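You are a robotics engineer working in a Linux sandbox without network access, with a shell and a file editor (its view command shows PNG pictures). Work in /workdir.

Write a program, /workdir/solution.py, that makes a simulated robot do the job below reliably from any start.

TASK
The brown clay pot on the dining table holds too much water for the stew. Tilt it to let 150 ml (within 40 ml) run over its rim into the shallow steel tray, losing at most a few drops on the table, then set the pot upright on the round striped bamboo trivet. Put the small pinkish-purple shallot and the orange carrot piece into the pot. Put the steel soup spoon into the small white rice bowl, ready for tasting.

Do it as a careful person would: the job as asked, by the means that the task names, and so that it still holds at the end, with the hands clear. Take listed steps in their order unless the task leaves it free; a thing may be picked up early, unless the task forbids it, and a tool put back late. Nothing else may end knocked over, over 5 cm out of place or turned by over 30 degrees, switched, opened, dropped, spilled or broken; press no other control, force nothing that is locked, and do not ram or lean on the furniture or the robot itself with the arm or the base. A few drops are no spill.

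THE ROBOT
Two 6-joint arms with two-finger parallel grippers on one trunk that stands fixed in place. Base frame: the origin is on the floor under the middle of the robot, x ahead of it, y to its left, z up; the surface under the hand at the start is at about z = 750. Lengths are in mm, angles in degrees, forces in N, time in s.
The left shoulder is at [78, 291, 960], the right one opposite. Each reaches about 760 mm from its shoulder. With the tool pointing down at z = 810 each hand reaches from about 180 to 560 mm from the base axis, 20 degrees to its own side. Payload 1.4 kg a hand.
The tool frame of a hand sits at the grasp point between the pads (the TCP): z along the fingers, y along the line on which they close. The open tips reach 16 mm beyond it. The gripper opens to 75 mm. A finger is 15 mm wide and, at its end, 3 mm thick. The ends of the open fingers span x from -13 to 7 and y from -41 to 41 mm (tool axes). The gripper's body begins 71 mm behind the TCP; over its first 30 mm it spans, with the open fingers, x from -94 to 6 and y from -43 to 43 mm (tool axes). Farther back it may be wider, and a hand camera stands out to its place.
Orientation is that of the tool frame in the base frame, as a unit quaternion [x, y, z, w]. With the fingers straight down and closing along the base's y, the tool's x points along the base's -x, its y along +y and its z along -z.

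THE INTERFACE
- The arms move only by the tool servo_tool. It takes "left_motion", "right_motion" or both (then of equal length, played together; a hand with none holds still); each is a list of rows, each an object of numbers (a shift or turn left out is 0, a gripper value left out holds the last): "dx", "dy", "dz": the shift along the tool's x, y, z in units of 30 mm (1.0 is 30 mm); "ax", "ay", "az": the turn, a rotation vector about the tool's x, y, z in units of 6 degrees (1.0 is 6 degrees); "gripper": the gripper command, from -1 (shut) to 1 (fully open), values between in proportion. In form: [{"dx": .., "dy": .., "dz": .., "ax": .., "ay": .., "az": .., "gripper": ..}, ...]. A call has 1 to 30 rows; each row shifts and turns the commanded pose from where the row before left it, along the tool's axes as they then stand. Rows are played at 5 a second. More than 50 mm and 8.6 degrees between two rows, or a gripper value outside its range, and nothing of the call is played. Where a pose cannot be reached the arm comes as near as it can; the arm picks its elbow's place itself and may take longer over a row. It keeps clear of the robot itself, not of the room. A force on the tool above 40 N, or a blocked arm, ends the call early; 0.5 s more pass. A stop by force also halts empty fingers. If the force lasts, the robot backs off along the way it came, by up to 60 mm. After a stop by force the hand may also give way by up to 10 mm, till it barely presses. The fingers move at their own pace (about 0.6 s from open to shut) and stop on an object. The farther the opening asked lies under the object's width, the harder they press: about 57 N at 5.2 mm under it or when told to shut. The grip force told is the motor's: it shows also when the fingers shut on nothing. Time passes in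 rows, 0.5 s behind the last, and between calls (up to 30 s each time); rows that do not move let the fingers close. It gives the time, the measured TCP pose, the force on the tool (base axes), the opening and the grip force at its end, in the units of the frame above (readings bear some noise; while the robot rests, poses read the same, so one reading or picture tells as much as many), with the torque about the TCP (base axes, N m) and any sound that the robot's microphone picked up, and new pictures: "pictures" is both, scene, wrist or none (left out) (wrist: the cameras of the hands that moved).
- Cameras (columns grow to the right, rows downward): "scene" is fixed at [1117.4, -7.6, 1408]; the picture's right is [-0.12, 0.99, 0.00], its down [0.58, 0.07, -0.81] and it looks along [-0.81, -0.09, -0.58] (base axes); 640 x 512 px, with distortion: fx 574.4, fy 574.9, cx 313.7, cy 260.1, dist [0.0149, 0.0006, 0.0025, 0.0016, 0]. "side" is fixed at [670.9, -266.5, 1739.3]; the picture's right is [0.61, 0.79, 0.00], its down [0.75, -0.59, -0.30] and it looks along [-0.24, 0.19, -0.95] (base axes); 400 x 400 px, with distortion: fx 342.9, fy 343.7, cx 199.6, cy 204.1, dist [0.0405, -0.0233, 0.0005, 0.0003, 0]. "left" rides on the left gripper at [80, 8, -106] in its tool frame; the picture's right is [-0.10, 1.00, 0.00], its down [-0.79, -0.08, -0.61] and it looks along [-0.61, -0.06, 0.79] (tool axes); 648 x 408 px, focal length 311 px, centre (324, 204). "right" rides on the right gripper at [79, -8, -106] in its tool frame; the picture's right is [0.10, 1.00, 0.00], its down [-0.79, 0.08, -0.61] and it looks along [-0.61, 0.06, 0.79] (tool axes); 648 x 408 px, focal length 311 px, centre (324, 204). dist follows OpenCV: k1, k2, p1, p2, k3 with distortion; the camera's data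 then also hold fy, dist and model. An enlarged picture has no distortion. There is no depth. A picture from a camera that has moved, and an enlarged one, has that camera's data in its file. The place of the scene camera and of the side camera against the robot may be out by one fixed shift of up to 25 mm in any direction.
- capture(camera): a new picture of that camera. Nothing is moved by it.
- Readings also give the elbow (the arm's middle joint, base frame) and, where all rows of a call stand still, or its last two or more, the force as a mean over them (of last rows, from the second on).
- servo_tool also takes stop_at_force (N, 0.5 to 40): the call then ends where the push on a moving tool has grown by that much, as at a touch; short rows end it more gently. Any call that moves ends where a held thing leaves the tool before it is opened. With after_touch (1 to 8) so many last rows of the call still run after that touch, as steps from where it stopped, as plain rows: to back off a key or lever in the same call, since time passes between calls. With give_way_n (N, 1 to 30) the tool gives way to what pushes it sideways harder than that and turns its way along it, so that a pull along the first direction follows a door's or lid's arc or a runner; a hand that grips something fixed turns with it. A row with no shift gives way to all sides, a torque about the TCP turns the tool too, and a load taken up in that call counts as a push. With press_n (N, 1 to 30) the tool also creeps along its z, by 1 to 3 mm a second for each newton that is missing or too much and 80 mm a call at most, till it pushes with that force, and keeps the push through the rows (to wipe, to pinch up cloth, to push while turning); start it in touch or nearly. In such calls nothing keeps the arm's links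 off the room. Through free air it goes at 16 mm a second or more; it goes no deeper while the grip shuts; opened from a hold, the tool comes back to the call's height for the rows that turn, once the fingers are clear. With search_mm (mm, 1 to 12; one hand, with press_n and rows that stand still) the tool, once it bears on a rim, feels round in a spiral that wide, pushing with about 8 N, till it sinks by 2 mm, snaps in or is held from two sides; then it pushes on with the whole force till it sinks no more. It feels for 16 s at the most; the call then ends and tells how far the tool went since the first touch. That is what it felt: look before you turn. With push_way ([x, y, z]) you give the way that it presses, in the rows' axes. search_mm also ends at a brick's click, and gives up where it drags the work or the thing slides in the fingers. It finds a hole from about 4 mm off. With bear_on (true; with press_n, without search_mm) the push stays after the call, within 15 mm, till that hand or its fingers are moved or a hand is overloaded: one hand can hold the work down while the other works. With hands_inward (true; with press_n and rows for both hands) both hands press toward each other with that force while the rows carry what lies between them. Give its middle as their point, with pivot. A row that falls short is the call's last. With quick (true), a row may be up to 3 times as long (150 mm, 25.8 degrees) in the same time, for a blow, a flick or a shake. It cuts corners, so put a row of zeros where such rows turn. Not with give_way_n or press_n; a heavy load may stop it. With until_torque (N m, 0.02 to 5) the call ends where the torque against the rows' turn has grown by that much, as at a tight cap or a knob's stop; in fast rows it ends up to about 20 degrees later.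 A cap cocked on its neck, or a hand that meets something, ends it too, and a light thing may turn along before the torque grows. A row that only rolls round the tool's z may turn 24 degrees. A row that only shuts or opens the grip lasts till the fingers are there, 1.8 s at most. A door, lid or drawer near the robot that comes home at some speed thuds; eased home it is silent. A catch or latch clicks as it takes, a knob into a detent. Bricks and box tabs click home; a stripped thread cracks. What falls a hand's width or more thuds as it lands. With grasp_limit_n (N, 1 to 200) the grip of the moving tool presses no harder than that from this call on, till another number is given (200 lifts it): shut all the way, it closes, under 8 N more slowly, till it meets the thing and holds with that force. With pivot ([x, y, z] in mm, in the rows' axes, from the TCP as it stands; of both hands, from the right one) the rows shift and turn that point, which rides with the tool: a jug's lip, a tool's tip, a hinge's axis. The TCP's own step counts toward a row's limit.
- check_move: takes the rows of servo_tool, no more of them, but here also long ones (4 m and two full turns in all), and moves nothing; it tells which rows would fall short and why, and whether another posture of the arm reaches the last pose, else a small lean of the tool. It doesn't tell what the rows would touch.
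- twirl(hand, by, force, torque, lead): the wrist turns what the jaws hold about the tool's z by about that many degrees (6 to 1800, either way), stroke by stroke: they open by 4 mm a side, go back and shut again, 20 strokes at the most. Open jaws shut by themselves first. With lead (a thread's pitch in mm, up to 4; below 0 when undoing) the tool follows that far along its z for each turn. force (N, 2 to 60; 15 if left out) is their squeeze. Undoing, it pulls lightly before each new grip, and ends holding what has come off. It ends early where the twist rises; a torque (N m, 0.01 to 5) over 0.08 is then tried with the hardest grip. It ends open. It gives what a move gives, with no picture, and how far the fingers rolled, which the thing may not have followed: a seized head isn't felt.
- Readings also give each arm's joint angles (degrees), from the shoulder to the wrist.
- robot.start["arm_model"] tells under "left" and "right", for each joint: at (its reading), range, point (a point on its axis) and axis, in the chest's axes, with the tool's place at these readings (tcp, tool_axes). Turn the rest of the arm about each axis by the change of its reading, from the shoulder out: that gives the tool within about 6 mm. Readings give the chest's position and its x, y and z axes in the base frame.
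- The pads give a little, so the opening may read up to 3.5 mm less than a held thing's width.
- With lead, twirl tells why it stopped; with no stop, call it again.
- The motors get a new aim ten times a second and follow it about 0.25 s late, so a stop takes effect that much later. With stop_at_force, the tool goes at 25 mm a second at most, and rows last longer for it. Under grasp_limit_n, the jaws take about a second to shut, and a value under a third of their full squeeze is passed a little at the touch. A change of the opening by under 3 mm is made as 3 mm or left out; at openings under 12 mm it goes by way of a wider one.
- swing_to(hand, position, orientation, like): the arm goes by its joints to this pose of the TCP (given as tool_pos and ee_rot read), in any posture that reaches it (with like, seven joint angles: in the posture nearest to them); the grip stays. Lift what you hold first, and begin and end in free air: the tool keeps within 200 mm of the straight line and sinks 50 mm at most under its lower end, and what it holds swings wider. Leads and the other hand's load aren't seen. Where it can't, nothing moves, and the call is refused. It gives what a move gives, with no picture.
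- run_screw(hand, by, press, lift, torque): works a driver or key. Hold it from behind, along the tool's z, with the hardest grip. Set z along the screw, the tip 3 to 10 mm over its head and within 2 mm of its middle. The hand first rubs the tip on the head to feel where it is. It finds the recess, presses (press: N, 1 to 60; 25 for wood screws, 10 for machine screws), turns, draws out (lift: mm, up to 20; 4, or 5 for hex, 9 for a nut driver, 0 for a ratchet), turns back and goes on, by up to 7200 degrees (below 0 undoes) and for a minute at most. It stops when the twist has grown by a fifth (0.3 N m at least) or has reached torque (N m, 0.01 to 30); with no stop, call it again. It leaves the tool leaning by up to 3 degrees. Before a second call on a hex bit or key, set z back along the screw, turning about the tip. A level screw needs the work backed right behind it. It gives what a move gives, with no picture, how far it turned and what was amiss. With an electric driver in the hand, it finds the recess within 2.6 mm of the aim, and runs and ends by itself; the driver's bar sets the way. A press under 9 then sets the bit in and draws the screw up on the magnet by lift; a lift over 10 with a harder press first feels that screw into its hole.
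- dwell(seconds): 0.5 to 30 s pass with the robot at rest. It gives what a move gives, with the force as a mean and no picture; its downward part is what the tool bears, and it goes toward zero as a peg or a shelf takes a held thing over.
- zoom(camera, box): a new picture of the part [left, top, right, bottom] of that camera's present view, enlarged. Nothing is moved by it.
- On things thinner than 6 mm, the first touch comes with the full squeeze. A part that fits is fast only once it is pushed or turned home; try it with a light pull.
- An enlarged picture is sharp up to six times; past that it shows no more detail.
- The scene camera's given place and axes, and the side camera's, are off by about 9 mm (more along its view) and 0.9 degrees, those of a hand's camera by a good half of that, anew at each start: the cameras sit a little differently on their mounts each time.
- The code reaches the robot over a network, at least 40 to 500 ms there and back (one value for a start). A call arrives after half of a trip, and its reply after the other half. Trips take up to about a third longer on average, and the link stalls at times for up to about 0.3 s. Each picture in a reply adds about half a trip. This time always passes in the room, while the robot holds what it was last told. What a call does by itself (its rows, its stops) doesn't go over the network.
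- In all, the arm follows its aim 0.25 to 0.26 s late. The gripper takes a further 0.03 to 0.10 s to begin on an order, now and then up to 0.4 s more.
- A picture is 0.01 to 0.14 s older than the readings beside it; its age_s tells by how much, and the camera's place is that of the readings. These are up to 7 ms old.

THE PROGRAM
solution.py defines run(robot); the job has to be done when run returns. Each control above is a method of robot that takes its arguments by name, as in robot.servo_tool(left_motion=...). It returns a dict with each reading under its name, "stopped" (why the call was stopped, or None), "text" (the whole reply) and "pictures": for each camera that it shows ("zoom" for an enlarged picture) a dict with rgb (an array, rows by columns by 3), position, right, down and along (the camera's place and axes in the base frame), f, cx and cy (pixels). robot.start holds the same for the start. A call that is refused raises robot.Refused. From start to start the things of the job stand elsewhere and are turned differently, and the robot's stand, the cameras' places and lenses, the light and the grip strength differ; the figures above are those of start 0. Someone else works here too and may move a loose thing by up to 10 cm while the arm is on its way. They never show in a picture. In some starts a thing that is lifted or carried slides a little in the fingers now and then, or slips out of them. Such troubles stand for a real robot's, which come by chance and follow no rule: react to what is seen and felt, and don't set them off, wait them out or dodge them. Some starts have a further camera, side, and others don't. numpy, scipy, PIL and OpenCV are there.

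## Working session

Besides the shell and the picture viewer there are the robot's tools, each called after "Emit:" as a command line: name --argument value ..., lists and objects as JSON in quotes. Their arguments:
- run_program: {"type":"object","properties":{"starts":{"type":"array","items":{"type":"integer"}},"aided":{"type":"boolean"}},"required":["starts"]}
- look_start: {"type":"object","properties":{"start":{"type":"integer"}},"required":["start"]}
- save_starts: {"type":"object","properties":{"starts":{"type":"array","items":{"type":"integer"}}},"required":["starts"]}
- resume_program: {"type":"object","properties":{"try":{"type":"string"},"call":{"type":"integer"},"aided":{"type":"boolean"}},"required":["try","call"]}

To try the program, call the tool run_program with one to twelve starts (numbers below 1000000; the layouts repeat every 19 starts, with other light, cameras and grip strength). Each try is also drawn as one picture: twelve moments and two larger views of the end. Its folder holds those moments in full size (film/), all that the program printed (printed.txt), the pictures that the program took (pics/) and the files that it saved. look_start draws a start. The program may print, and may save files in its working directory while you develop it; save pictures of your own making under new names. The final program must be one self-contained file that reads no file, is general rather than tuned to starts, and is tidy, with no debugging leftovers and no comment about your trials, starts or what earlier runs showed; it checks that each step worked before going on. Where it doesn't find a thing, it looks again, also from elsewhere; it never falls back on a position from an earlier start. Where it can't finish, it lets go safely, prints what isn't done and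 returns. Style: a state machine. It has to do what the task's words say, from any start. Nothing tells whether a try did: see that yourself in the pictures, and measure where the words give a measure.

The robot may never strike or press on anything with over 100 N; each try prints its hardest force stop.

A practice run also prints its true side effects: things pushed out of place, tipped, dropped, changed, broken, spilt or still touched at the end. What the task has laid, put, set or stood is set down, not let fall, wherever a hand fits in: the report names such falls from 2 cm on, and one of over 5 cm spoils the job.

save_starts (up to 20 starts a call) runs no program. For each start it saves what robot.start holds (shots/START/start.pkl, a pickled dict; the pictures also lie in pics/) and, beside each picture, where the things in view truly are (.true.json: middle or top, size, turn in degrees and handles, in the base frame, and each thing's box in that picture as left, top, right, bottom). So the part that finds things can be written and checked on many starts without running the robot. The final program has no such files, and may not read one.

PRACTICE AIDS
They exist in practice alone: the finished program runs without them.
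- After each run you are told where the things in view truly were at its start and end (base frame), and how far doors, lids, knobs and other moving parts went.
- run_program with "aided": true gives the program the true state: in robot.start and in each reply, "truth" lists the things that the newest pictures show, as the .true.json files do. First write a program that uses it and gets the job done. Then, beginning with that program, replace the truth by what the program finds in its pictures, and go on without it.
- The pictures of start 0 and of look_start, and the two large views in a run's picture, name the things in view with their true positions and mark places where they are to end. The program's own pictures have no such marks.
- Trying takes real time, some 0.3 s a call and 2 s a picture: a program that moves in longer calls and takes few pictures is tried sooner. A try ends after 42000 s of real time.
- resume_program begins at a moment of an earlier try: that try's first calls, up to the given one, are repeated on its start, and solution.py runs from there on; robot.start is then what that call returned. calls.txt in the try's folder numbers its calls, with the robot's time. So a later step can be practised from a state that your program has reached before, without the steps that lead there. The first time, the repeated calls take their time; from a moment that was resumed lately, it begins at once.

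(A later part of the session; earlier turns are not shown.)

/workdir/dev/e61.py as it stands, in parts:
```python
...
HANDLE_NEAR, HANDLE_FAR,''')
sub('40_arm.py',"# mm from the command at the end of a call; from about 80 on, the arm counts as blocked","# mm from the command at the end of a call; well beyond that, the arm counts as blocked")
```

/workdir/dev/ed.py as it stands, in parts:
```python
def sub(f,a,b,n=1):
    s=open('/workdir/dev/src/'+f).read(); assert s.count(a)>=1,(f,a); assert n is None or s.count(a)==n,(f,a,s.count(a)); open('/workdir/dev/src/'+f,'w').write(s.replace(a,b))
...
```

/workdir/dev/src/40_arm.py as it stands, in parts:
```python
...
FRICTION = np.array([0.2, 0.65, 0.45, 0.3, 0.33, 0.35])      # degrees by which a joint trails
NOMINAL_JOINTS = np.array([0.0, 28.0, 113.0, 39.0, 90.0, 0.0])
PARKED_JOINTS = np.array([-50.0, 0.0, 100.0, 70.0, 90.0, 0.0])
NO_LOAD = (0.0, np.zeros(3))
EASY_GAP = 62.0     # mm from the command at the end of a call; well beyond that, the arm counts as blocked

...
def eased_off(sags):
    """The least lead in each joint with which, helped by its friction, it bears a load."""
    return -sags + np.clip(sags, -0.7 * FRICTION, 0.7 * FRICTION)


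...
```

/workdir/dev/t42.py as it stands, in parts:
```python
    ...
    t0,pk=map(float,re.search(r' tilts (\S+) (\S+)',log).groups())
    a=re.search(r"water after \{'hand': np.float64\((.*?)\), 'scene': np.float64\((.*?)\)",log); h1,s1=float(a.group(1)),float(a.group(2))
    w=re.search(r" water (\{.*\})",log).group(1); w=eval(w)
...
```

Emit:
run_program --starts '[505,524,495,510,494,496,497,498,499,500,501,502]'

```text
start 505: the program ran to its end; ended at 169 s after 114 calls; force stops 0; side effects: none; picture: runs/020_start505/film.png
truly, at the start (base frame, mm): clay pot middle [562.0, -10.0, 780.0], turned -83.0 degrees; steel tray middle [495.0, -311.0, 759.0], turned -21.0 degrees; bamboo trivet middle [375.0, 226.0, 754.0], turned -1.0 degrees; shallot middle [566.0, 220.0, 778.0], turned 79.0 degrees; carrot piece middle [570.0, 179.0, 775.0], turned 90.0 degrees; soup spoon middle [361.0, 41.0, 754.0], turned -6.0 degrees; rice bowl middle [570.0, 190.0, 782.0], turned 90.0 degrees; yellow mango middle [370.0, 400.0, 778.0], turned 160.0 degrees
truly, at the end (base frame, mm): clay pot middle [377.0, 228.0, 788.0], turned -49.0 degrees; steel tray middle [495.0, -311.0, 759.0], turned -21.0 degrees; bamboo trivet middle [375.0, 226.0, 754.0], turned -1.0 degrees; shallot middle [405.0, 225.0, 777.0], turned 0.0 degrees; carrot piece middle [354.0, 237.0, 775.0], turned 167.0 degrees; soup spoon middle [570.0, 170.0, 794.0], turned 98.0 degrees; rice bowl middle [565.0, 192.0, 782.0], turned 83.0 degrees; yellow mango middle [370.0, 400.0, 778.0], turned 160.0 degrees; dinner plate middle [530.0, 470.0, 760.0], turned 90.0 degrees
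About 143 ml have been poured.
The job is done.

start 524: the program ran to its end; ended at 229 s after 150 calls; force stops 0; side effects: none; picture: runs/020_start524/film.png
truly, at the start (base frame, mm): clay pot middle [562.0, -10.0, 780.0], turned -83.0 degrees; steel tray middle [495.0, -311.0, 759.0], turned -21.0 degrees; bamboo trivet middle [375.0, 226.0, 754.0], turned -1.0 degrees; shallot middle [566.0, 220.0, 778.0], turned 79.0 degrees; carrot piece middle [570.0, 179.0, 775.0], turned 90.0 degrees; soup spoon middle [361.0, 41.0, 754.0], turned -6.0 degrees; rice bowl middle [570.0, 190.0, 782.0], turned 90.0 degrees; yellow mango middle [370.0, 400.0, 778.0], turned 160.0 degrees
truly, at the end (base frame, mm): clay pot middle [383.0, 223.0, 788.0], turned 131.0 degrees; steel tray middle [495.0, -311.0, 759.0], turned -21.0 degrees; bamboo trivet middle [375.0, 226.0, 754.0], turned -1.0 degrees; shallot middle [408.0, 223.0, 777.0], turned 2.0 degrees; carrot piece middle [358.0, 225.0, 775.0], turned 100.0 degrees; soup spoon middle [564.0, 164.0, 795.0], turned 98.0 degrees; rice bowl middle [562.0, 191.0, 782.0], turned 84.0 degrees; yellow mango middle [370.0, 400.0, 778.0], turned 160.0 degrees; yellow mango middle [360.0, 680.0, 778.0], turned 100.0 degrees; knotted fruit bag middle [493.0, 670.0, 790.0], turned 89.0 degrees; dinner plate middle [530.0, 470.0, 760.0], turned 90.0 degrees
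About 148 ml have been poured.
Trouble: the fingers have missed the spoon.
The job is done.

start 495: the program ran to its end; ended at 217 s after 165 calls; force stops 0; side effects: none; picture: runs/020_start495/film.png
truly, at the start (base frame, mm): clay pot middle [505.0, 77.0, 780.0], turned -2.0 degrees; steel tray middle [562.0, -172.0, 759.0], turned 24.0 degrees; bamboo trivet middle [302.0, 298.0, 754.0], turned 112.0 degrees; shallot middle [516.0, 320.0, 778.0], turned 79.0 degrees; carrot piece middle [520.0, 279.0, 775.0], turned 90.0 degrees; soup spoon middle [302.0, 60.0, 754.0], turned -37.0 degrees; rice bowl middle [520.0, 290.0, 782.0], turned 90.0 degrees; yellow mango middle [320.0, 500.0, 778.0], turned 160.0 degrees; dinner plate middle [480.0, 570.0, 760.0], turned 90.0 degrees
truly, at the end (base frame, mm): clay pot middle [304.0, 295.0, 788.0], turned -48.0 degrees; steel tray middle [562.0, -172.0, 759.0], turned 24.0 degrees; bamboo trivet middle [302.0, 298.0, 754.0], turned 112.0 degrees; shallot middle [322.0, 301.0, 776.0], turned -1.0 degrees; carrot piece middle [283.0, 286.0, 775.0], turned 30.0 degrees; soup spoon middle [527.0, 317.0, 796.0], turned -110.0 degrees; rice bowl middle [518.0, 290.0, 782.0], turned 85.0 degrees; yellow mango middle [320.0, 500.0, 778.0], turned 160.0 degrees; dinner plate middle [480.0, 570.0, 760.0], turned 90.0 degrees
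Trouble: the left arm was stopped: stopped in row 11 (left hand): the held thing left the tool; the commanded pose is now the measured one.
Trouble: the pot has slipped out of the fingers.
Trouble: the left arm was stopped: stopped in row 6 (left hand): the held thing left the tool; the commanded pose is now the measured one.
Trouble: the pot has slipped out of the fingers.
About 166 ml have been poured.
The job is done.

start 510: the program ran to its end; ended at 189 s after 123 calls; force stops 0; side effects: none; picture: runs/020_start510/film.png
truly, at the start (base frame, mm): clay pot middle [492.0, 31.0, 780.0], turned -167.0 degrees; steel tray middle [472.0, -264.0, 759.0], turned 76.0 degrees; bamboo trivet middle [380.0, 240.0, 754.0], turned 90.0 degrees; shallot middle [566.0, 270.0, 778.0], turned 79.0 degrees; carrot piece middle [570.0, 229.0, 775.0], turned 90.0 degrees; soup spoon middle [340.0, -20.0, 754.0], turned 90.0 degrees; rice bowl middle [570.0, 240.0, 782.0], turned 90.0 degrees; yellow mango middle [370.0, 450.0, 778.0], turned 160.0 degrees; dinner plate middle [530.0, 520.0, 760.0], turned 90.0 degrees
truly, at the end (base frame, mm): clay pot middle [375.0, 237.0, 788.0], turned -47.0 degrees; steel tray middle [472.0, -264.0, 759.0], turned 76.0 degrees; bamboo trivet middle [380.0, 240.0, 754.0], turned 90.0 degrees; shallot middle [395.0, 238.0, 777.0], turned 15.0 degrees; carrot piece middle [350.0, 234.0, 775.0], turned 10.0 degrees; soup spoon middle [596.0, 233.0, 796.0], turned 161.0 degrees; rice bowl middle [565.0, 240.0, 782.0], turned 80.0 degrees; yellow mango middle [370.0, 450.0, 778.0], turned 160.0 degrees; yellow mango middle [360.0, 730.0, 778.0], turned 100.0 degrees; dinner plate middle [530.0, 520.0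, 760.0], turned 90.0 degrees; knotted fruit bag middle [493.0, 720.0, 790.0], turned 89.0 degrees
About 150 ml have been poured.
Trouble: the left arm was stopped: stopped in row 6 (left hand): the held thing left the tool; the commanded pose is now the measured one.
Trouble: the spoon has slipped out of the fingers.
The job is done.

start 494: the program ran to its end; ended at 157 s after 120 calls; force stops 0; side effects: none; picture: runs/020_start494/film.png
truly, at the start (base frame, mm): clay pot middle [539.0, -16.0, 780.0], turned 78.0 degrees; steel tray middle [429.0, -312.0, 759.0], turned -64.0 degrees; bamboo trivet middle [340.0, 140.0, 754.0], turned 1.0 degrees; shallot middle [566.0, 220.0, 778.0], turned 79.0 degrees; carrot piece middle [570.0, 179.0, 775.0], turned 90.0 degrees; soup spoon middle [368.0, -60.0, 754.0], turned -45.0 degrees; rice bowl middle [570.0, 190.0, 782.0], turned 90.0 degrees; yellow mango middle [370.0, 400.0, 778.0], turned 160.0 degrees
truly, at the end (base frame, mm): clay pot middle [349.0, 149.0, 788.0], turned 70.0 degrees; steel tray middle [429.0, -312.0, 759.0], turned -64.0 degrees; bamboo trivet middle [340.0, 140.0, 754.0], turned 1.0 degrees; shallot middle [372.0, 160.0, 777.0], turned 23.0 degrees; carrot piece middle [326.0, 137.0, 775.0], turned 30.0 degrees; soup spoon middle [569.0, 162.0, 796.0], turned 100.0 degrees; rice bowl middle [565.0, 191.0, 782.0], turned 81.0 degrees; yellow mango middle [370.0, 400.0, 778.0], turned 160.0 degrees; yellow mango middle [360.0, 680.0, 778.0], turned 100.0 degrees; knotted fruit bag middle [493.0, 670.0, 790.0], turned 89.0 degrees; dinner plate middle [530.0, 470.0, 760.0], turned 90.0 degrees
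About 146 ml have been poured.
The job is done.

start 496: the program ran to its end; ended at 221 s after 181 calls; force stops 0; side effects: none; picture: runs/020_start496/film.png
truly, at the start (base frame, mm): clay pot middle [520.0, 40.0, 780.0], turned 90.0 degrees; steel tray middle [463.0, -247.0, 759.0], turned 63.0 degrees; bamboo trivet middle [373.0, 265.0, 754.0], turned 161.0 degrees; shallot middle [566.0, 270.0, 778.0], turned 79.0 degrees; carrot piece middle [570.0, 229.0, 775.0], turned 90.0 degrees; soup spoon middle [375.0, 78.0, 754.0], turned 134.0 degrees; rice bowl middle [570.0, 240.0, 782.0], turned 90.0 degrees; yellow mango middle [370.0, 450.0, 778.0], turned 160.0 degrees
truly, at the end (base frame, mm): clay pot middle [376.0, 261.0, 788.0], turned 122.0 degrees; steel tray middle [463.0, -247.0, 759.0], turned 63.0 degrees; bamboo trivet middle [373.0, 265.0, 754.0], turned 161.0 degrees; shallot middle [398.0, 263.0, 777.0], turned 115.0 degrees; carrot piece middle [358.0, 263.0, 775.0], turned 169.0 degrees; soup spoon middle [599.0, 248.0, 795.0], turned -172.0 degrees; rice bowl middle [573.0, 243.0, 782.0], turned 91.0 degrees; yellow mango middle [370.0, 450.0, 778.0], turned 160.0 degrees; dinner plate middle [530.0, 520.0, 760.0], turned 90.0 degrees
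Trouble: the left arm was stopped: stopped in row 11 (left hand): the held thing left the tool; the commanded pose is now the measured one.
Trouble: the pot has slipped out of the fingers.
About 142 ml have been poured.
Trouble: the left arm was stopped: stopped in row 6 (left hand): the held thing left the tool; the commanded pose is now the measured one.
Trouble: the carrot piece has slipped out of the fingers.
Trouble: the left arm was stopped: stopped in row 6 (left hand): the held thing left the tool; the commanded pose is now the measured one.
Trouble: the carrot piece has slipped out of the fingers.
The job is done.

start 497: the program ran to its end; ended at 205 s after 138 calls; force stops 0; side effects: none; picture: runs/020_start497/film.png
truly, at the start (base frame, mm): clay pot middle [529.0, 37.0, 780.0], turned 92.0 degrees; steel tray middle [473.0, -237.0, 759.0], turned 21.0 degrees; bamboo trivet middle [332.0, 292.0, 754.0], turned -86.0 degrees; shallot middle [566.0, 270.0, 778.0], turned 79.0 degrees; carrot piece middle [570.0, 229.0, 775.0], turned 90.0 degrees; soup spoon middle [394.0, 11.0, 754.0], turned 106.0 degrees; rice bowl middle [570.0, 240.0, 782.0], turned 90.0 degrees; yellow mango middle [370.0, 450.0, 778.0], turned 160.0 degrees; dinner plate middle [530.0, 520.0, 760.0], turned 90.0 degrees
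truly, at the end (base frame, mm): clay pot middle [340.0, 284.0, 788.0], turned -167.0 degrees; steel tray middle [473.0, -237.0, 759.0], turned 21.0 degrees; bamboo trivet middle [332.0, 292.0, 754.0], turned -86.0 degrees; shallot middle [360.0, 289.0, 776.0], turned -11.0 degrees; carrot piece middle [316.0, 277.0, 775.0], turned -180.0 degrees; soup spoon middle [587.0, 230.0, 795.0], turned 161.0 degrees; rice bowl middle [565.0, 238.0, 782.0], turned 91.0 degrees; yellow mango middle [370.0, 450.0, 778.0], turned 160.0 degrees; yellow mango middle [360.0, 730.0, 778.0], turned 100.0 degrees; dinner plate middle [530.0, 520.0, 760.0], turned 90.0 degrees; knotted fruit bag middle [493.0, 720.0, 790.0], turned 89.0 degrees
About 147 ml have been poured.
The job is done.

start 498: the program ran to its end; ended at 156 s after 116 calls; force stops 0; side effects: none; picture: runs/020_start498/film.png
truly, at the start (base frame, mm): clay pot middle [539.0, -12.0, 780.0], turned 12.0 degrees; steel tray middle [476.0, -265.0, 759.0], turned 16.0 degrees; bamboo trivet middle [282.0, 208.0, 754.0], turned 85.0 degrees; shallot middle [516.0, 270.0, 778.0], turned 79.0 degrees; carrot piece middle [520.0, 229.0, 775.0], turned 90.0 degrees; soup spoon middle [304.0, -38.0, 754.0], turned -122.0 degrees; rice bowl middle [520.0, 240.0, 782.0], turned 90.0 degrees; yellow mango middle [320.0, 450.0, 778.0], turned 160.0 degrees
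truly, at the end (base frame, mm): clay pot middle [278.0, 210.0, 788.0], turned 49.0 degrees; steel tray middle [476.0, -265.0, 759.0], turned 16.0 degrees; bamboo trivet middle [282.0, 208.0, 754.0], turned 85.0 degrees; shallot middle [304.0, 215.0, 777.0], turned 18.0 degrees; carrot piece middle [256.0, 208.0, 775.0], turned 18.0 degrees; soup spoon middle [528.0, 269.0, 797.0], turned -109.0 degrees; rice bowl middle [516.0, 240.0, 782.0], turned 83.0 degrees; yellow mango middle [320.0, 450.0, 778.0], turned 160.0 degrees; yellow mango middle [310.0, 730.0, 778.0], turned 100.0 degrees; dinner plate middle [480.0, 520.0, 760.0], turned 90.0 degrees; knotted fruit bag middle [443.0, 720.0, 790.0], turned 89.0 degrees
About 142 ml have been poured.
The job is done.

start 499: the program ran to its end; ended at 197 s after 148 calls; force stops 0; side effects: none; picture: runs/020_start499/film.png
truly, at the start (base frame, mm): clay pot middle [444.0, -9.0, 780.0], turned -158.0 degrees; steel tray middle [422.0, -286.0, 759.0], turned 86.0 degrees; bamboo trivet middle [267.0, 223.0, 754.0], turned -9.0 degrees; shallot middle [466.0, 220.0, 778.0], turned 79.0 degrees; carrot piece middle [470.0, 179.0, 775.0], turned 90.0 degrees; soup spoon middle [232.0, -125.0, 754.0], turned -39.0 degrees; rice bowl middle [470.0, 190.0, 782.0], turned 90.0 degrees; yellow mango middle [270.0, 400.0, 778.0], turned 160.0 degrees; dinner plate middle [430.0, 470.0, 760.0], turned 90.0 degrees
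truly, at the end (base frame, mm): clay pot middle [263.0, 223.0, 788.0], turned -123.0 degrees; steel tray middle [422.0, -286.0, 759.0], turned 86.0 degrees; bamboo trivet middle [267.0, 223.0, 754.0], turned -9.0 degrees; shallot middle [288.0, 223.0, 777.0], turned 35.0 degrees; carrot piece middle [240.0, 222.0, 775.0], turned 52.0 degrees; soup spoon middle [484.0, 206.0, 794.0], turned -130.0 degrees; rice bowl middle [467.0, 190.0, 782.0], turned 85.0 degrees; yellow mango middle [270.0, 400.0, 778.0], turned 160.0 degrees; yellow mango middle [260.0, 680.0, 778.0], turned 100.0 degrees; knotted fruit bag middle [393.0, 670.0, 790.0], turned 89.0 degrees; dinner plate middle [430.0, 470.0, 760.0], turned 90.0 degrees; baby food flask middle [507.0, 790.0, 882.0], turned 90.0 degrees
About 133 ml have been poured.
Trouble: the fingers have missed the spoon.
Trouble: the left arm was stopped: stopped in row 6 (left hand): the held thing left the tool; the commanded pose is now the measured one.
Trouble: the spoon has slipped out of the fingers.
The job is done.

start 500: the program ran to its end; ended at 147 s after 117 calls; force stops 0; side effects: none; picture: runs/020_start500/film.png
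truly, at the start (base frame, mm): clay pot middle [535.0, -7.0, 780.0], turned -154.0 degrees; steel tray middle [449.0, -327.0, 759.0], turned 116.0 degrees; bamboo trivet middle [287.0, 153.0, 754.0], turned 11.0 degrees; shallot middle [466.0, 220.0, 778.0], turned 79.0 degrees; carrot piece middle [470.0, 179.0, 775.0], turned 90.0 degrees; soup spoon middle [227.0, -40.0, 754.0], turned 68.0 degrees; rice bowl middle [470.0, 190.0, 782.0], turned 90.0 degrees; yellow mango middle [270.0, 400.0, 778.0], turned 160.0 degrees; dinner plate middle [430.0, 470.0, 760.0], turned 90.0 degrees
truly, at the end (base frame, mm): clay pot middle [285.0, 151.0, 788.0], turned -101.0 degrees; steel tray middle [449.0, -327.0, 759.0], turned 116.0 degrees; bamboo trivet middle [287.0, 153.0, 754.0], turned 11.0 degrees; shallot middle [311.0, 159.0, 777.0], turned 31.0 degrees; carrot piece middle [264.0, 143.0, 775.0], turned 39.0 degrees; soup spoon middle [497.0, 189.0, 795.0], turned 168.0 degrees; rice bowl middle [468.0, 190.0, 782.0], turned 87.0 degrees; yellow mango middle [270.0, 400.0, 778.0], turned 160.0 degrees; dinner plate middle [430.0, 470.0, 760.0], turned 90.0 degrees
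About 144 ml have been poured.
The job is done.

start 501: the program ran to its end; ended at 250 s after 143 calls; force stops 0; side effects: none; picture: runs/020_start501/film.png
truly, at the start (base frame, mm): clay pot middle [550.0, -11.0, 780.0], turned -15.0 degrees; steel tray middle [591.0, -260.0, 759.0], turned -90.0 degrees; bamboo trivet middle [393.0, 204.0, 754.0], turned 175.0 degrees; shallot middle [566.0, 220.0, 778.0], turned 79.0 degrees; carrot piece middle [570.0, 179.0, 775.0], turned 90.0 degrees; soup spoon middle [385.0, -187.0, 754.0], turned -145.0 degrees; rice bowl middle [570.0, 190.0, 782.0], turned 90.0 degrees; yellow mango middle [370.0, 400.0, 778.0], turned 160.0 degrees
truly, at the end (base frame, mm): clay pot middle [390.0, 210.0, 788.0], turned 119.0 degrees; steel tray middle [594.0, -267.0, 759.0], turned -89.0 degrees; bamboo trivet middle [393.0, 204.0, 754.0], turned 175.0 degrees; shallot middle [416.0, 212.0, 777.0], turned 4.0 degrees; carrot piece middle [368.0, 209.0, 775.0], turned -2.0 degrees; soup spoon middle [571.0, 217.0, 795.0], turned -88.0 degrees; rice bowl middle [565.0, 190.0, 782.0], turned 80.0 degrees; yellow mango middle [370.0, 400.0, 778.0], turned 160.0 degrees; yellow mango middle [360.0, 680.0, 778.0], turned 100.0 degrees; knotted fruit bag middle [493.0, 670.0, 790.0], turned 89.0 degrees; dinner plate middle [530.0, 470.0, 760.0], turned 90.0 degrees
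Trouble: the right arm was stopped: stopped in row 9 (right hand): the held thing left the tool; the commanded pose is now the measured one.
Trouble: the pot has slipped out of the fingers.
About 148 ml have been poured.
Trouble: the left arm was stopped: stopped in row 6 (left hand): the held thing left the tool; the commanded pose is now the measured one.
Trouble: the carrot piece has slipped out of the fingers.
The job is done.

start 502: the program ran to its end; ended at 162 s after 127 calls; force stops 0; side effects: none; picture: runs/020_start502/film.png
truly, at the start (base frame, mm): clay pot middle [375.0, 22.0, 780.0], turned -176.0 degrees; steel tray middle [424.0, -281.0, 759.0], turned -78.0 degrees; bamboo trivet middle [282.0, 208.0, 754.0], turned -83.0 degrees; shallot middle [466.0, 220.0, 778.0], turned 79.0 degrees; carrot piece middle [470.0, 179.0, 775.0], turned 90.0 degrees; soup spoon middle [251.0, -197.0, 754.0], turned 91.0 degrees; rice bowl middle [470.0, 190.0, 782.0], turned 90.0 degrees; yellow mango middle [270.0, 400.0, 778.0], turned 160.0 degrees; dinner plate middle [430.0, 470.0, 760.0], turned 90.0 degrees; white basket middle [640.0, 330.0, 778.0], turned 90.0 degrees; chayote middle [670.0, 350.0, 784.0], turned 50.0 degrees
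truly, at the end (base frame, mm): clay pot middle [275.0, 214.0, 788.0], turned -87.0 degrees; steel tray middle [425.0, -281.0, 759.0], turned -78.0 degrees; bamboo trivet middle [282.0, 208.0, 754.0], turned -83.0 degrees; shallot middle [302.0, 214.0, 777.0], turned 25.0 degrees; carrot piece middle [250.0, 212.0, 775.0], turned 40.0 degrees; soup spoon middle [477.0, 164.0, 796.0], turned 106.0 degrees; rice bowl middle [469.0, 190.0, 782.0], turned 88.0 degrees; yellow mango middle [270.0, 400.0, 778.0], turned 160.0 degrees; yellow mango middle [260.0, 680.0, 778.0], turned 100.0 degrees; knotted fruit bag middle [393.0, 670.0, 790.0], turned 89.0 degrees; dinner plate middle [430.0, 470.0, 760.0], turned 90.0 degrees
About 146 ml have been poured.
The job is done.
```

```bash
cd /workdir/dev; grep -H "gap [7-9][0-9] " ../runs/020_*/log.txt | sed 's/short.*miss/miss/' | cut -c9-150; grep -H -e "water after" -e losses ../runs/020_*/log.txt | sed 's/np.float64//g; s/\(\.[0-9]\)[0-9]*/\1/g' | cut -c18-170
```

```text
020_start494/log.txt:24.8 #27 moved right 12 miss [ 0.9  1.2 11.7] q [ 37.  50.  71.  39.  80. -40.] gap 73 1
020_start494/log.txt:27.2 #30 moved right 7 miss [ 0.3  0.9 10.9] q [ 37.  48.  72.  40.  81. -40.] gap 71 1
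020_start495/log.txt:27.6 #27 moved right 12 miss [ 4.1  2.5 15.1] q [ 47.  57.  62.  52. 126.  78.] gap 79 1
020_start495/log.txt:30.2 #30 moved right 7 miss [ 3.7  4.7 13. ] q [ 47.  54.  64.  53. 126.  78.] gap 76 1
020_start496/log.txt:24.8 #27 moved right 12 miss [ 3.7 -0.1 13.7] q [ 40.  53.  66.  44.  73. -49.] gap 74 1
020_start496/log.txt:27.2 #30 moved right 7 miss [ 2.5 -0.2 12.1] q [ 40.  51.  67.  45.  74. -49.] gap 74 1
020_start497/log.txt:30.1 #25 moved right 12 miss [ 2.7  2.8 11.2] q [ 39.  55.  62.  49.  74. -53.] gap 72 1
020_start497/log.txt:33.1 #28 moved right 7 miss [2.3 1.1 9.9] q [ 39.  52.  64.  48.  75. -52.] gap 70 1
020_start498/log.txt:27.8 #30 moved right 7 miss [ 1.6  3.3 12.4] q [24. 54. 61. 41. 94. 12.] gap 70 1
020_start501/log.txt:35.6 #25 moved right 12 miss [ 4.  2. 10.] q [ 29.  51.  69.  45. 109.  54.] gap 71 1
020_start501/log.txt:39.5 #28 moved right 7 miss [ 4.1  3.  11.4] q [ 30.  50.  68.  49. 110.  53.] gap 70 1
020_start501/log.txt:64.8 #45 moved right 6 miss [ 3.1 -0.9 10.7] q [ 34.  61.  49.  46. 109.  30.] gap 72 0
020_start505/log.txt:28.9 #25 moved right 12 miss [-5.1 -3.2  8.4] q [ 33.  52.  67.  41.  69. -63.] gap 77 1
020_start505/log.txt:31.7 #28 moved right 7 miss [-2.9 -0.8 11.3] q [ 33.  51.  67.  40.  71. -63.] gap 82 1
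020_start524/log.txt:34.5 #26 moved right 12 miss [-2.4 -1.4  9.8] q [ 33.  52.  68.  39.  69. -62.] gap 80 1
020_start524/log.txt:37.8 #29 moved right 7 miss [-0.7  0.3 12.8] q [ 33.  49.  70.  38.  70. -62.] gap 85 1
020_start524/log.txt:105.6 #72 moved left 11 miss [ 3.7 -3.4 12. ] q [ 32.  56.  61.  47. 102.  43.] gap 70 0
494/log.txt:53.9 #51 losses [] 150.0
494/log.txt:69.8 #66 water after {'hand': (343.2), 'scene': (334.0)} [147.5 145.2]
495/log.txt:54.3 #47 losses [174.6 185.7] 150.0
495/log.txt:129.3 #111 water after {'hand': (333.1), 'scene': (315.8)} [169.3 161.9]
496/log.txt:49.3 #47 losses [167.8 170.2] 150.0
496/log.txt:115.9 #105 water after {'hand': (346.3), 'scene': (345.0)} [139.0 145.3]
497/log.txt:58.7 #45 losses [160.4 186.5] 150.0
497/log.txt:116.4 #86 water after {'hand': (345.9), 'scene': (334.6)} [148.8 145.9]
498/log.txt:50.8 #47 losses [179.6 153.2] 150.0
498/log.txt:67.1 #61 water after {'hand': (355.5), 'scene': (343.1)} [140.6 143.4]
499/log.txt:44.7 #45 losses [] 150.0
499/log.txt:58.9 #59 water after {'hand': (357.4), 'scene': (354.5)} [128.4 138.0]
500/log.txt:50.8 #47 losses [161.5 171.4] 150.0
500/log.txt:65.2 #64 water after {'hand': (347.6), 'scene': (342.2)} [142.6 145.2]
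501/log.txt:93.6 #62 losses [136.7 120.5] 150.0
501/log.txt:114.6 #77 water after {'hand': (344.5), 'scene': (339.6)} [146.5 149.7]
502/log.txt:49.1 #45 losses [] 150.0
502/log.txt:77.8 #73 water after {'hand': (359.7), 'scene': (335.6)} [151.2 140.1]
505/log.txt:57.1 #45 losses [145.6 138.8] 150.0
505/log.txt:75.3 #60 water after {'hand': (350.5), 'scene': (345.3)} [137.0 148.7]
510/log.txt:59.6 #45 losses [168.1 167.3] 150.0
510/log.txt:76.4 #59 water after {'hand': (344.8), 'scene': (334.0)} [149.3 151.2]
524/log.txt:65.7 #46 losses [154.3 148.3] 150.0
524/log.txt:124.5 #90 water after {'hand': (344.0), 'scene': (333.3)} [150.7 144.9]
```

View /workdir/runs/020_start495/film.png

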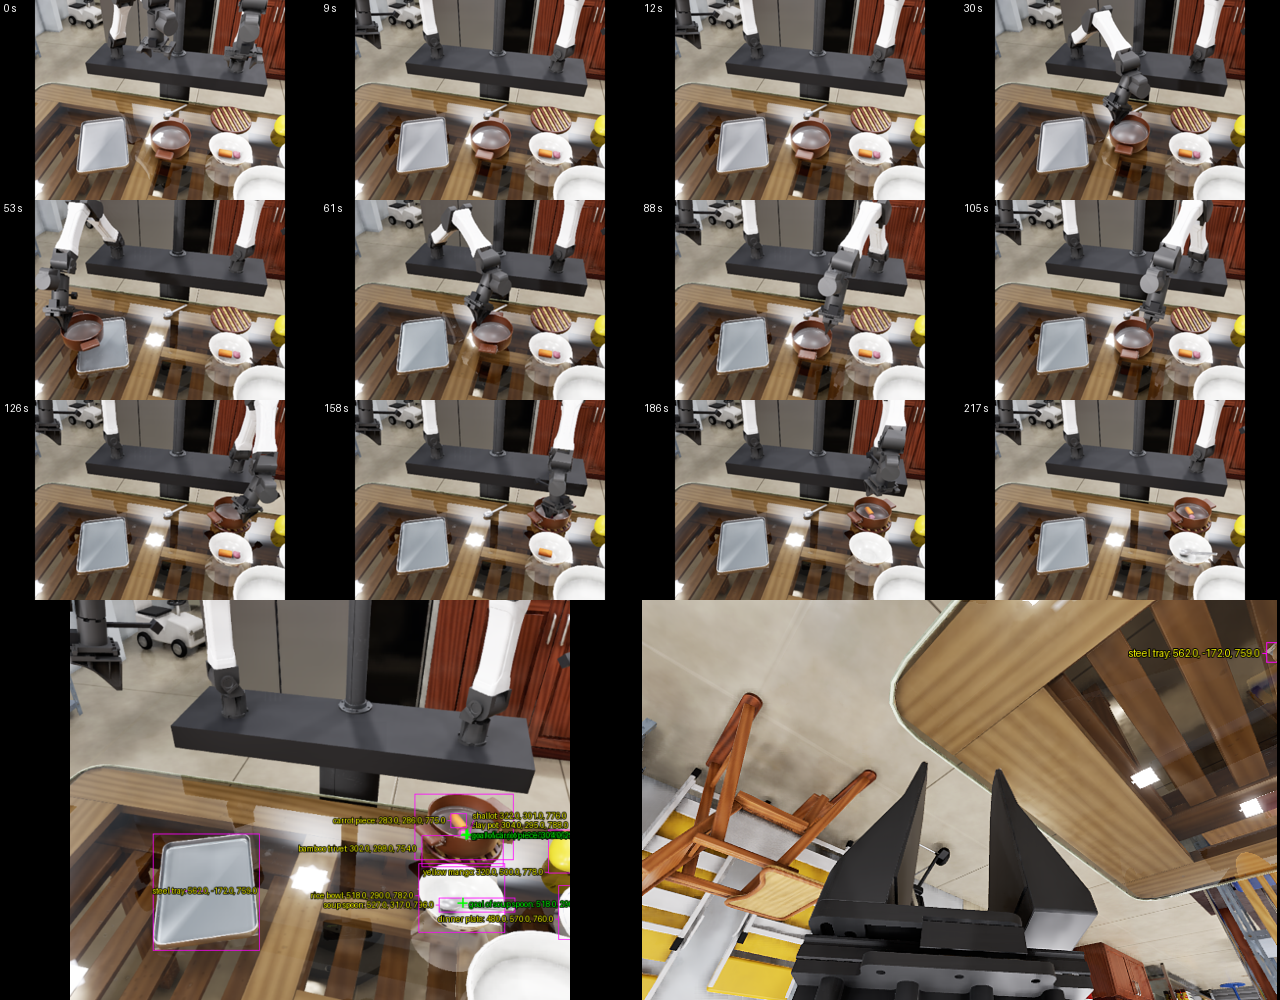

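```bash
cd /workdir; sed -n 24,32p runs/020_start524/calls.txt | cut -c1-120; cat > solution.py <<'EOF'
import numpy as np
from scipy.spatial.transform import Rotation
def run(robot):
    r=robot.start; p0=np.array(r['right_tool_pos']); R=Rotation.from_quat(r['right_ee_rot']).as_matrix()
    up=R[2]
    for k in range(1,12):
        d=up*3/30
        r=robot.servo_tool(right_motion=[dict(dx=d[0],dy=d[1],dz=d[2])])
        print(3*k,(np.array(r['right_tool_pos'])-p0).round(1),r['right_wrist_force'],r['stopped'])
        if r['stopped']: break
EOF
```

```text
24 29.5 s servo_tool
25 31.2 s servo_tool
26 34.5 s servo_tool
27 34.8 s capture
28 35.3 s zoom
29 37.8 s servo_tool
30 38.1 s capture
31 38.6 s zoom
32 44.7 s servo_tool
```

Emit:
resume_program --try "020_start524" --call 29

```text
start 524: the program ran to its end; ended at 41 s after 2 calls; force stops 0; side effects: spilled 6 ml or g; clay pot is still touched; something was spilt; picture: runs/021_start524/film.png
truly, at the start (base frame, mm): clay pot middle [562.0, -10.0, 780.0], turned -83.0 degrees; steel tray middle [495.0, -311.0, 759.0], turned -21.0 degrees; bamboo trivet middle [375.0, 226.0, 754.0], turned -1.0 degrees; shallot middle [566.0, 220.0, 778.0], turned 79.0 degrees; carrot piece middle [570.0, 179.0, 775.0], turned 90.0 degrees; soup spoon middle [361.0, 41.0, 754.0], turned -6.0 degrees; rice bowl middle [570.0, 190.0, 782.0], turned 90.0 degrees; yellow mango middle [370.0, 400.0, 778.0], turned 160.0 degrees
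truly, at the end (base frame, mm): clay pot middle [544.0, -21.0, 784.0], turned -87.0 degrees; steel tray middle [495.0, -311.0, 759.0], turned -21.0 degrees; bamboo trivet middle [375.0, 226.0, 754.0], turned -1.0 degrees; shallot middle [566.0, 220.0, 778.0], turned 79.0 degrees; carrot piece middle [570.0, 179.0, 775.0], turned 90.0 degrees; soup spoon middle [361.0, 41.0, 754.0], turned -6.0 degrees; rice bowl middle [570.0, 190.0, 782.0], turned 90.0 degrees; yellow mango middle [370.0, 400.0, 778.0], turned 160.0 degrees; yellow mango middle [360.0, 680.0, 778.0], turned 100.0 degrees; knotted fruit bag middle [493.0, 670.0, 790.0], turned 89.0 degrees; dinner plate middle [530.0, 470.0, 760.0], turned 90.0 degrees; white basket middle [740.0, 330.0, 778.0], turned 90.0 degrees
3 [-0.5 -0.5  0.4] [-1.0, -0.2, -12.2] None
6 [-20.6  -9.6 -22.9] [0.0, -0.6, -3.5] stopped in row 1 (right hand): the arm was blocked; the commanded pose is now the measured one
```

```bash
cd /workdir/dev; cat > e62.py <<'EOF'
from ed import *
sub('40_arm.py','''    return -sags + np.clip(sags, -0.7 * FRICTION, 0.7 * FRICTION)''','''    friction = 0.7 * FRICTION + LOAD_FRICTION * np.abs(sags)
    return -sags + np.clip(sags, -friction, friction)''')
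sub('40_arm.py','''NOMINAL_JOINTS =''','''LOAD_FRICTION = 0.18        # the share of a joint's load that adds to its friction
NOMINAL_JOINTS =''')
sub('40_arm.py',"well beyond that, the arm counts as blocked","at about 90, the arm counts as blocked")
EOF
python3 e62.py; cp -r src src_022; python3 build.py dev
```

```text
2154 lines
```

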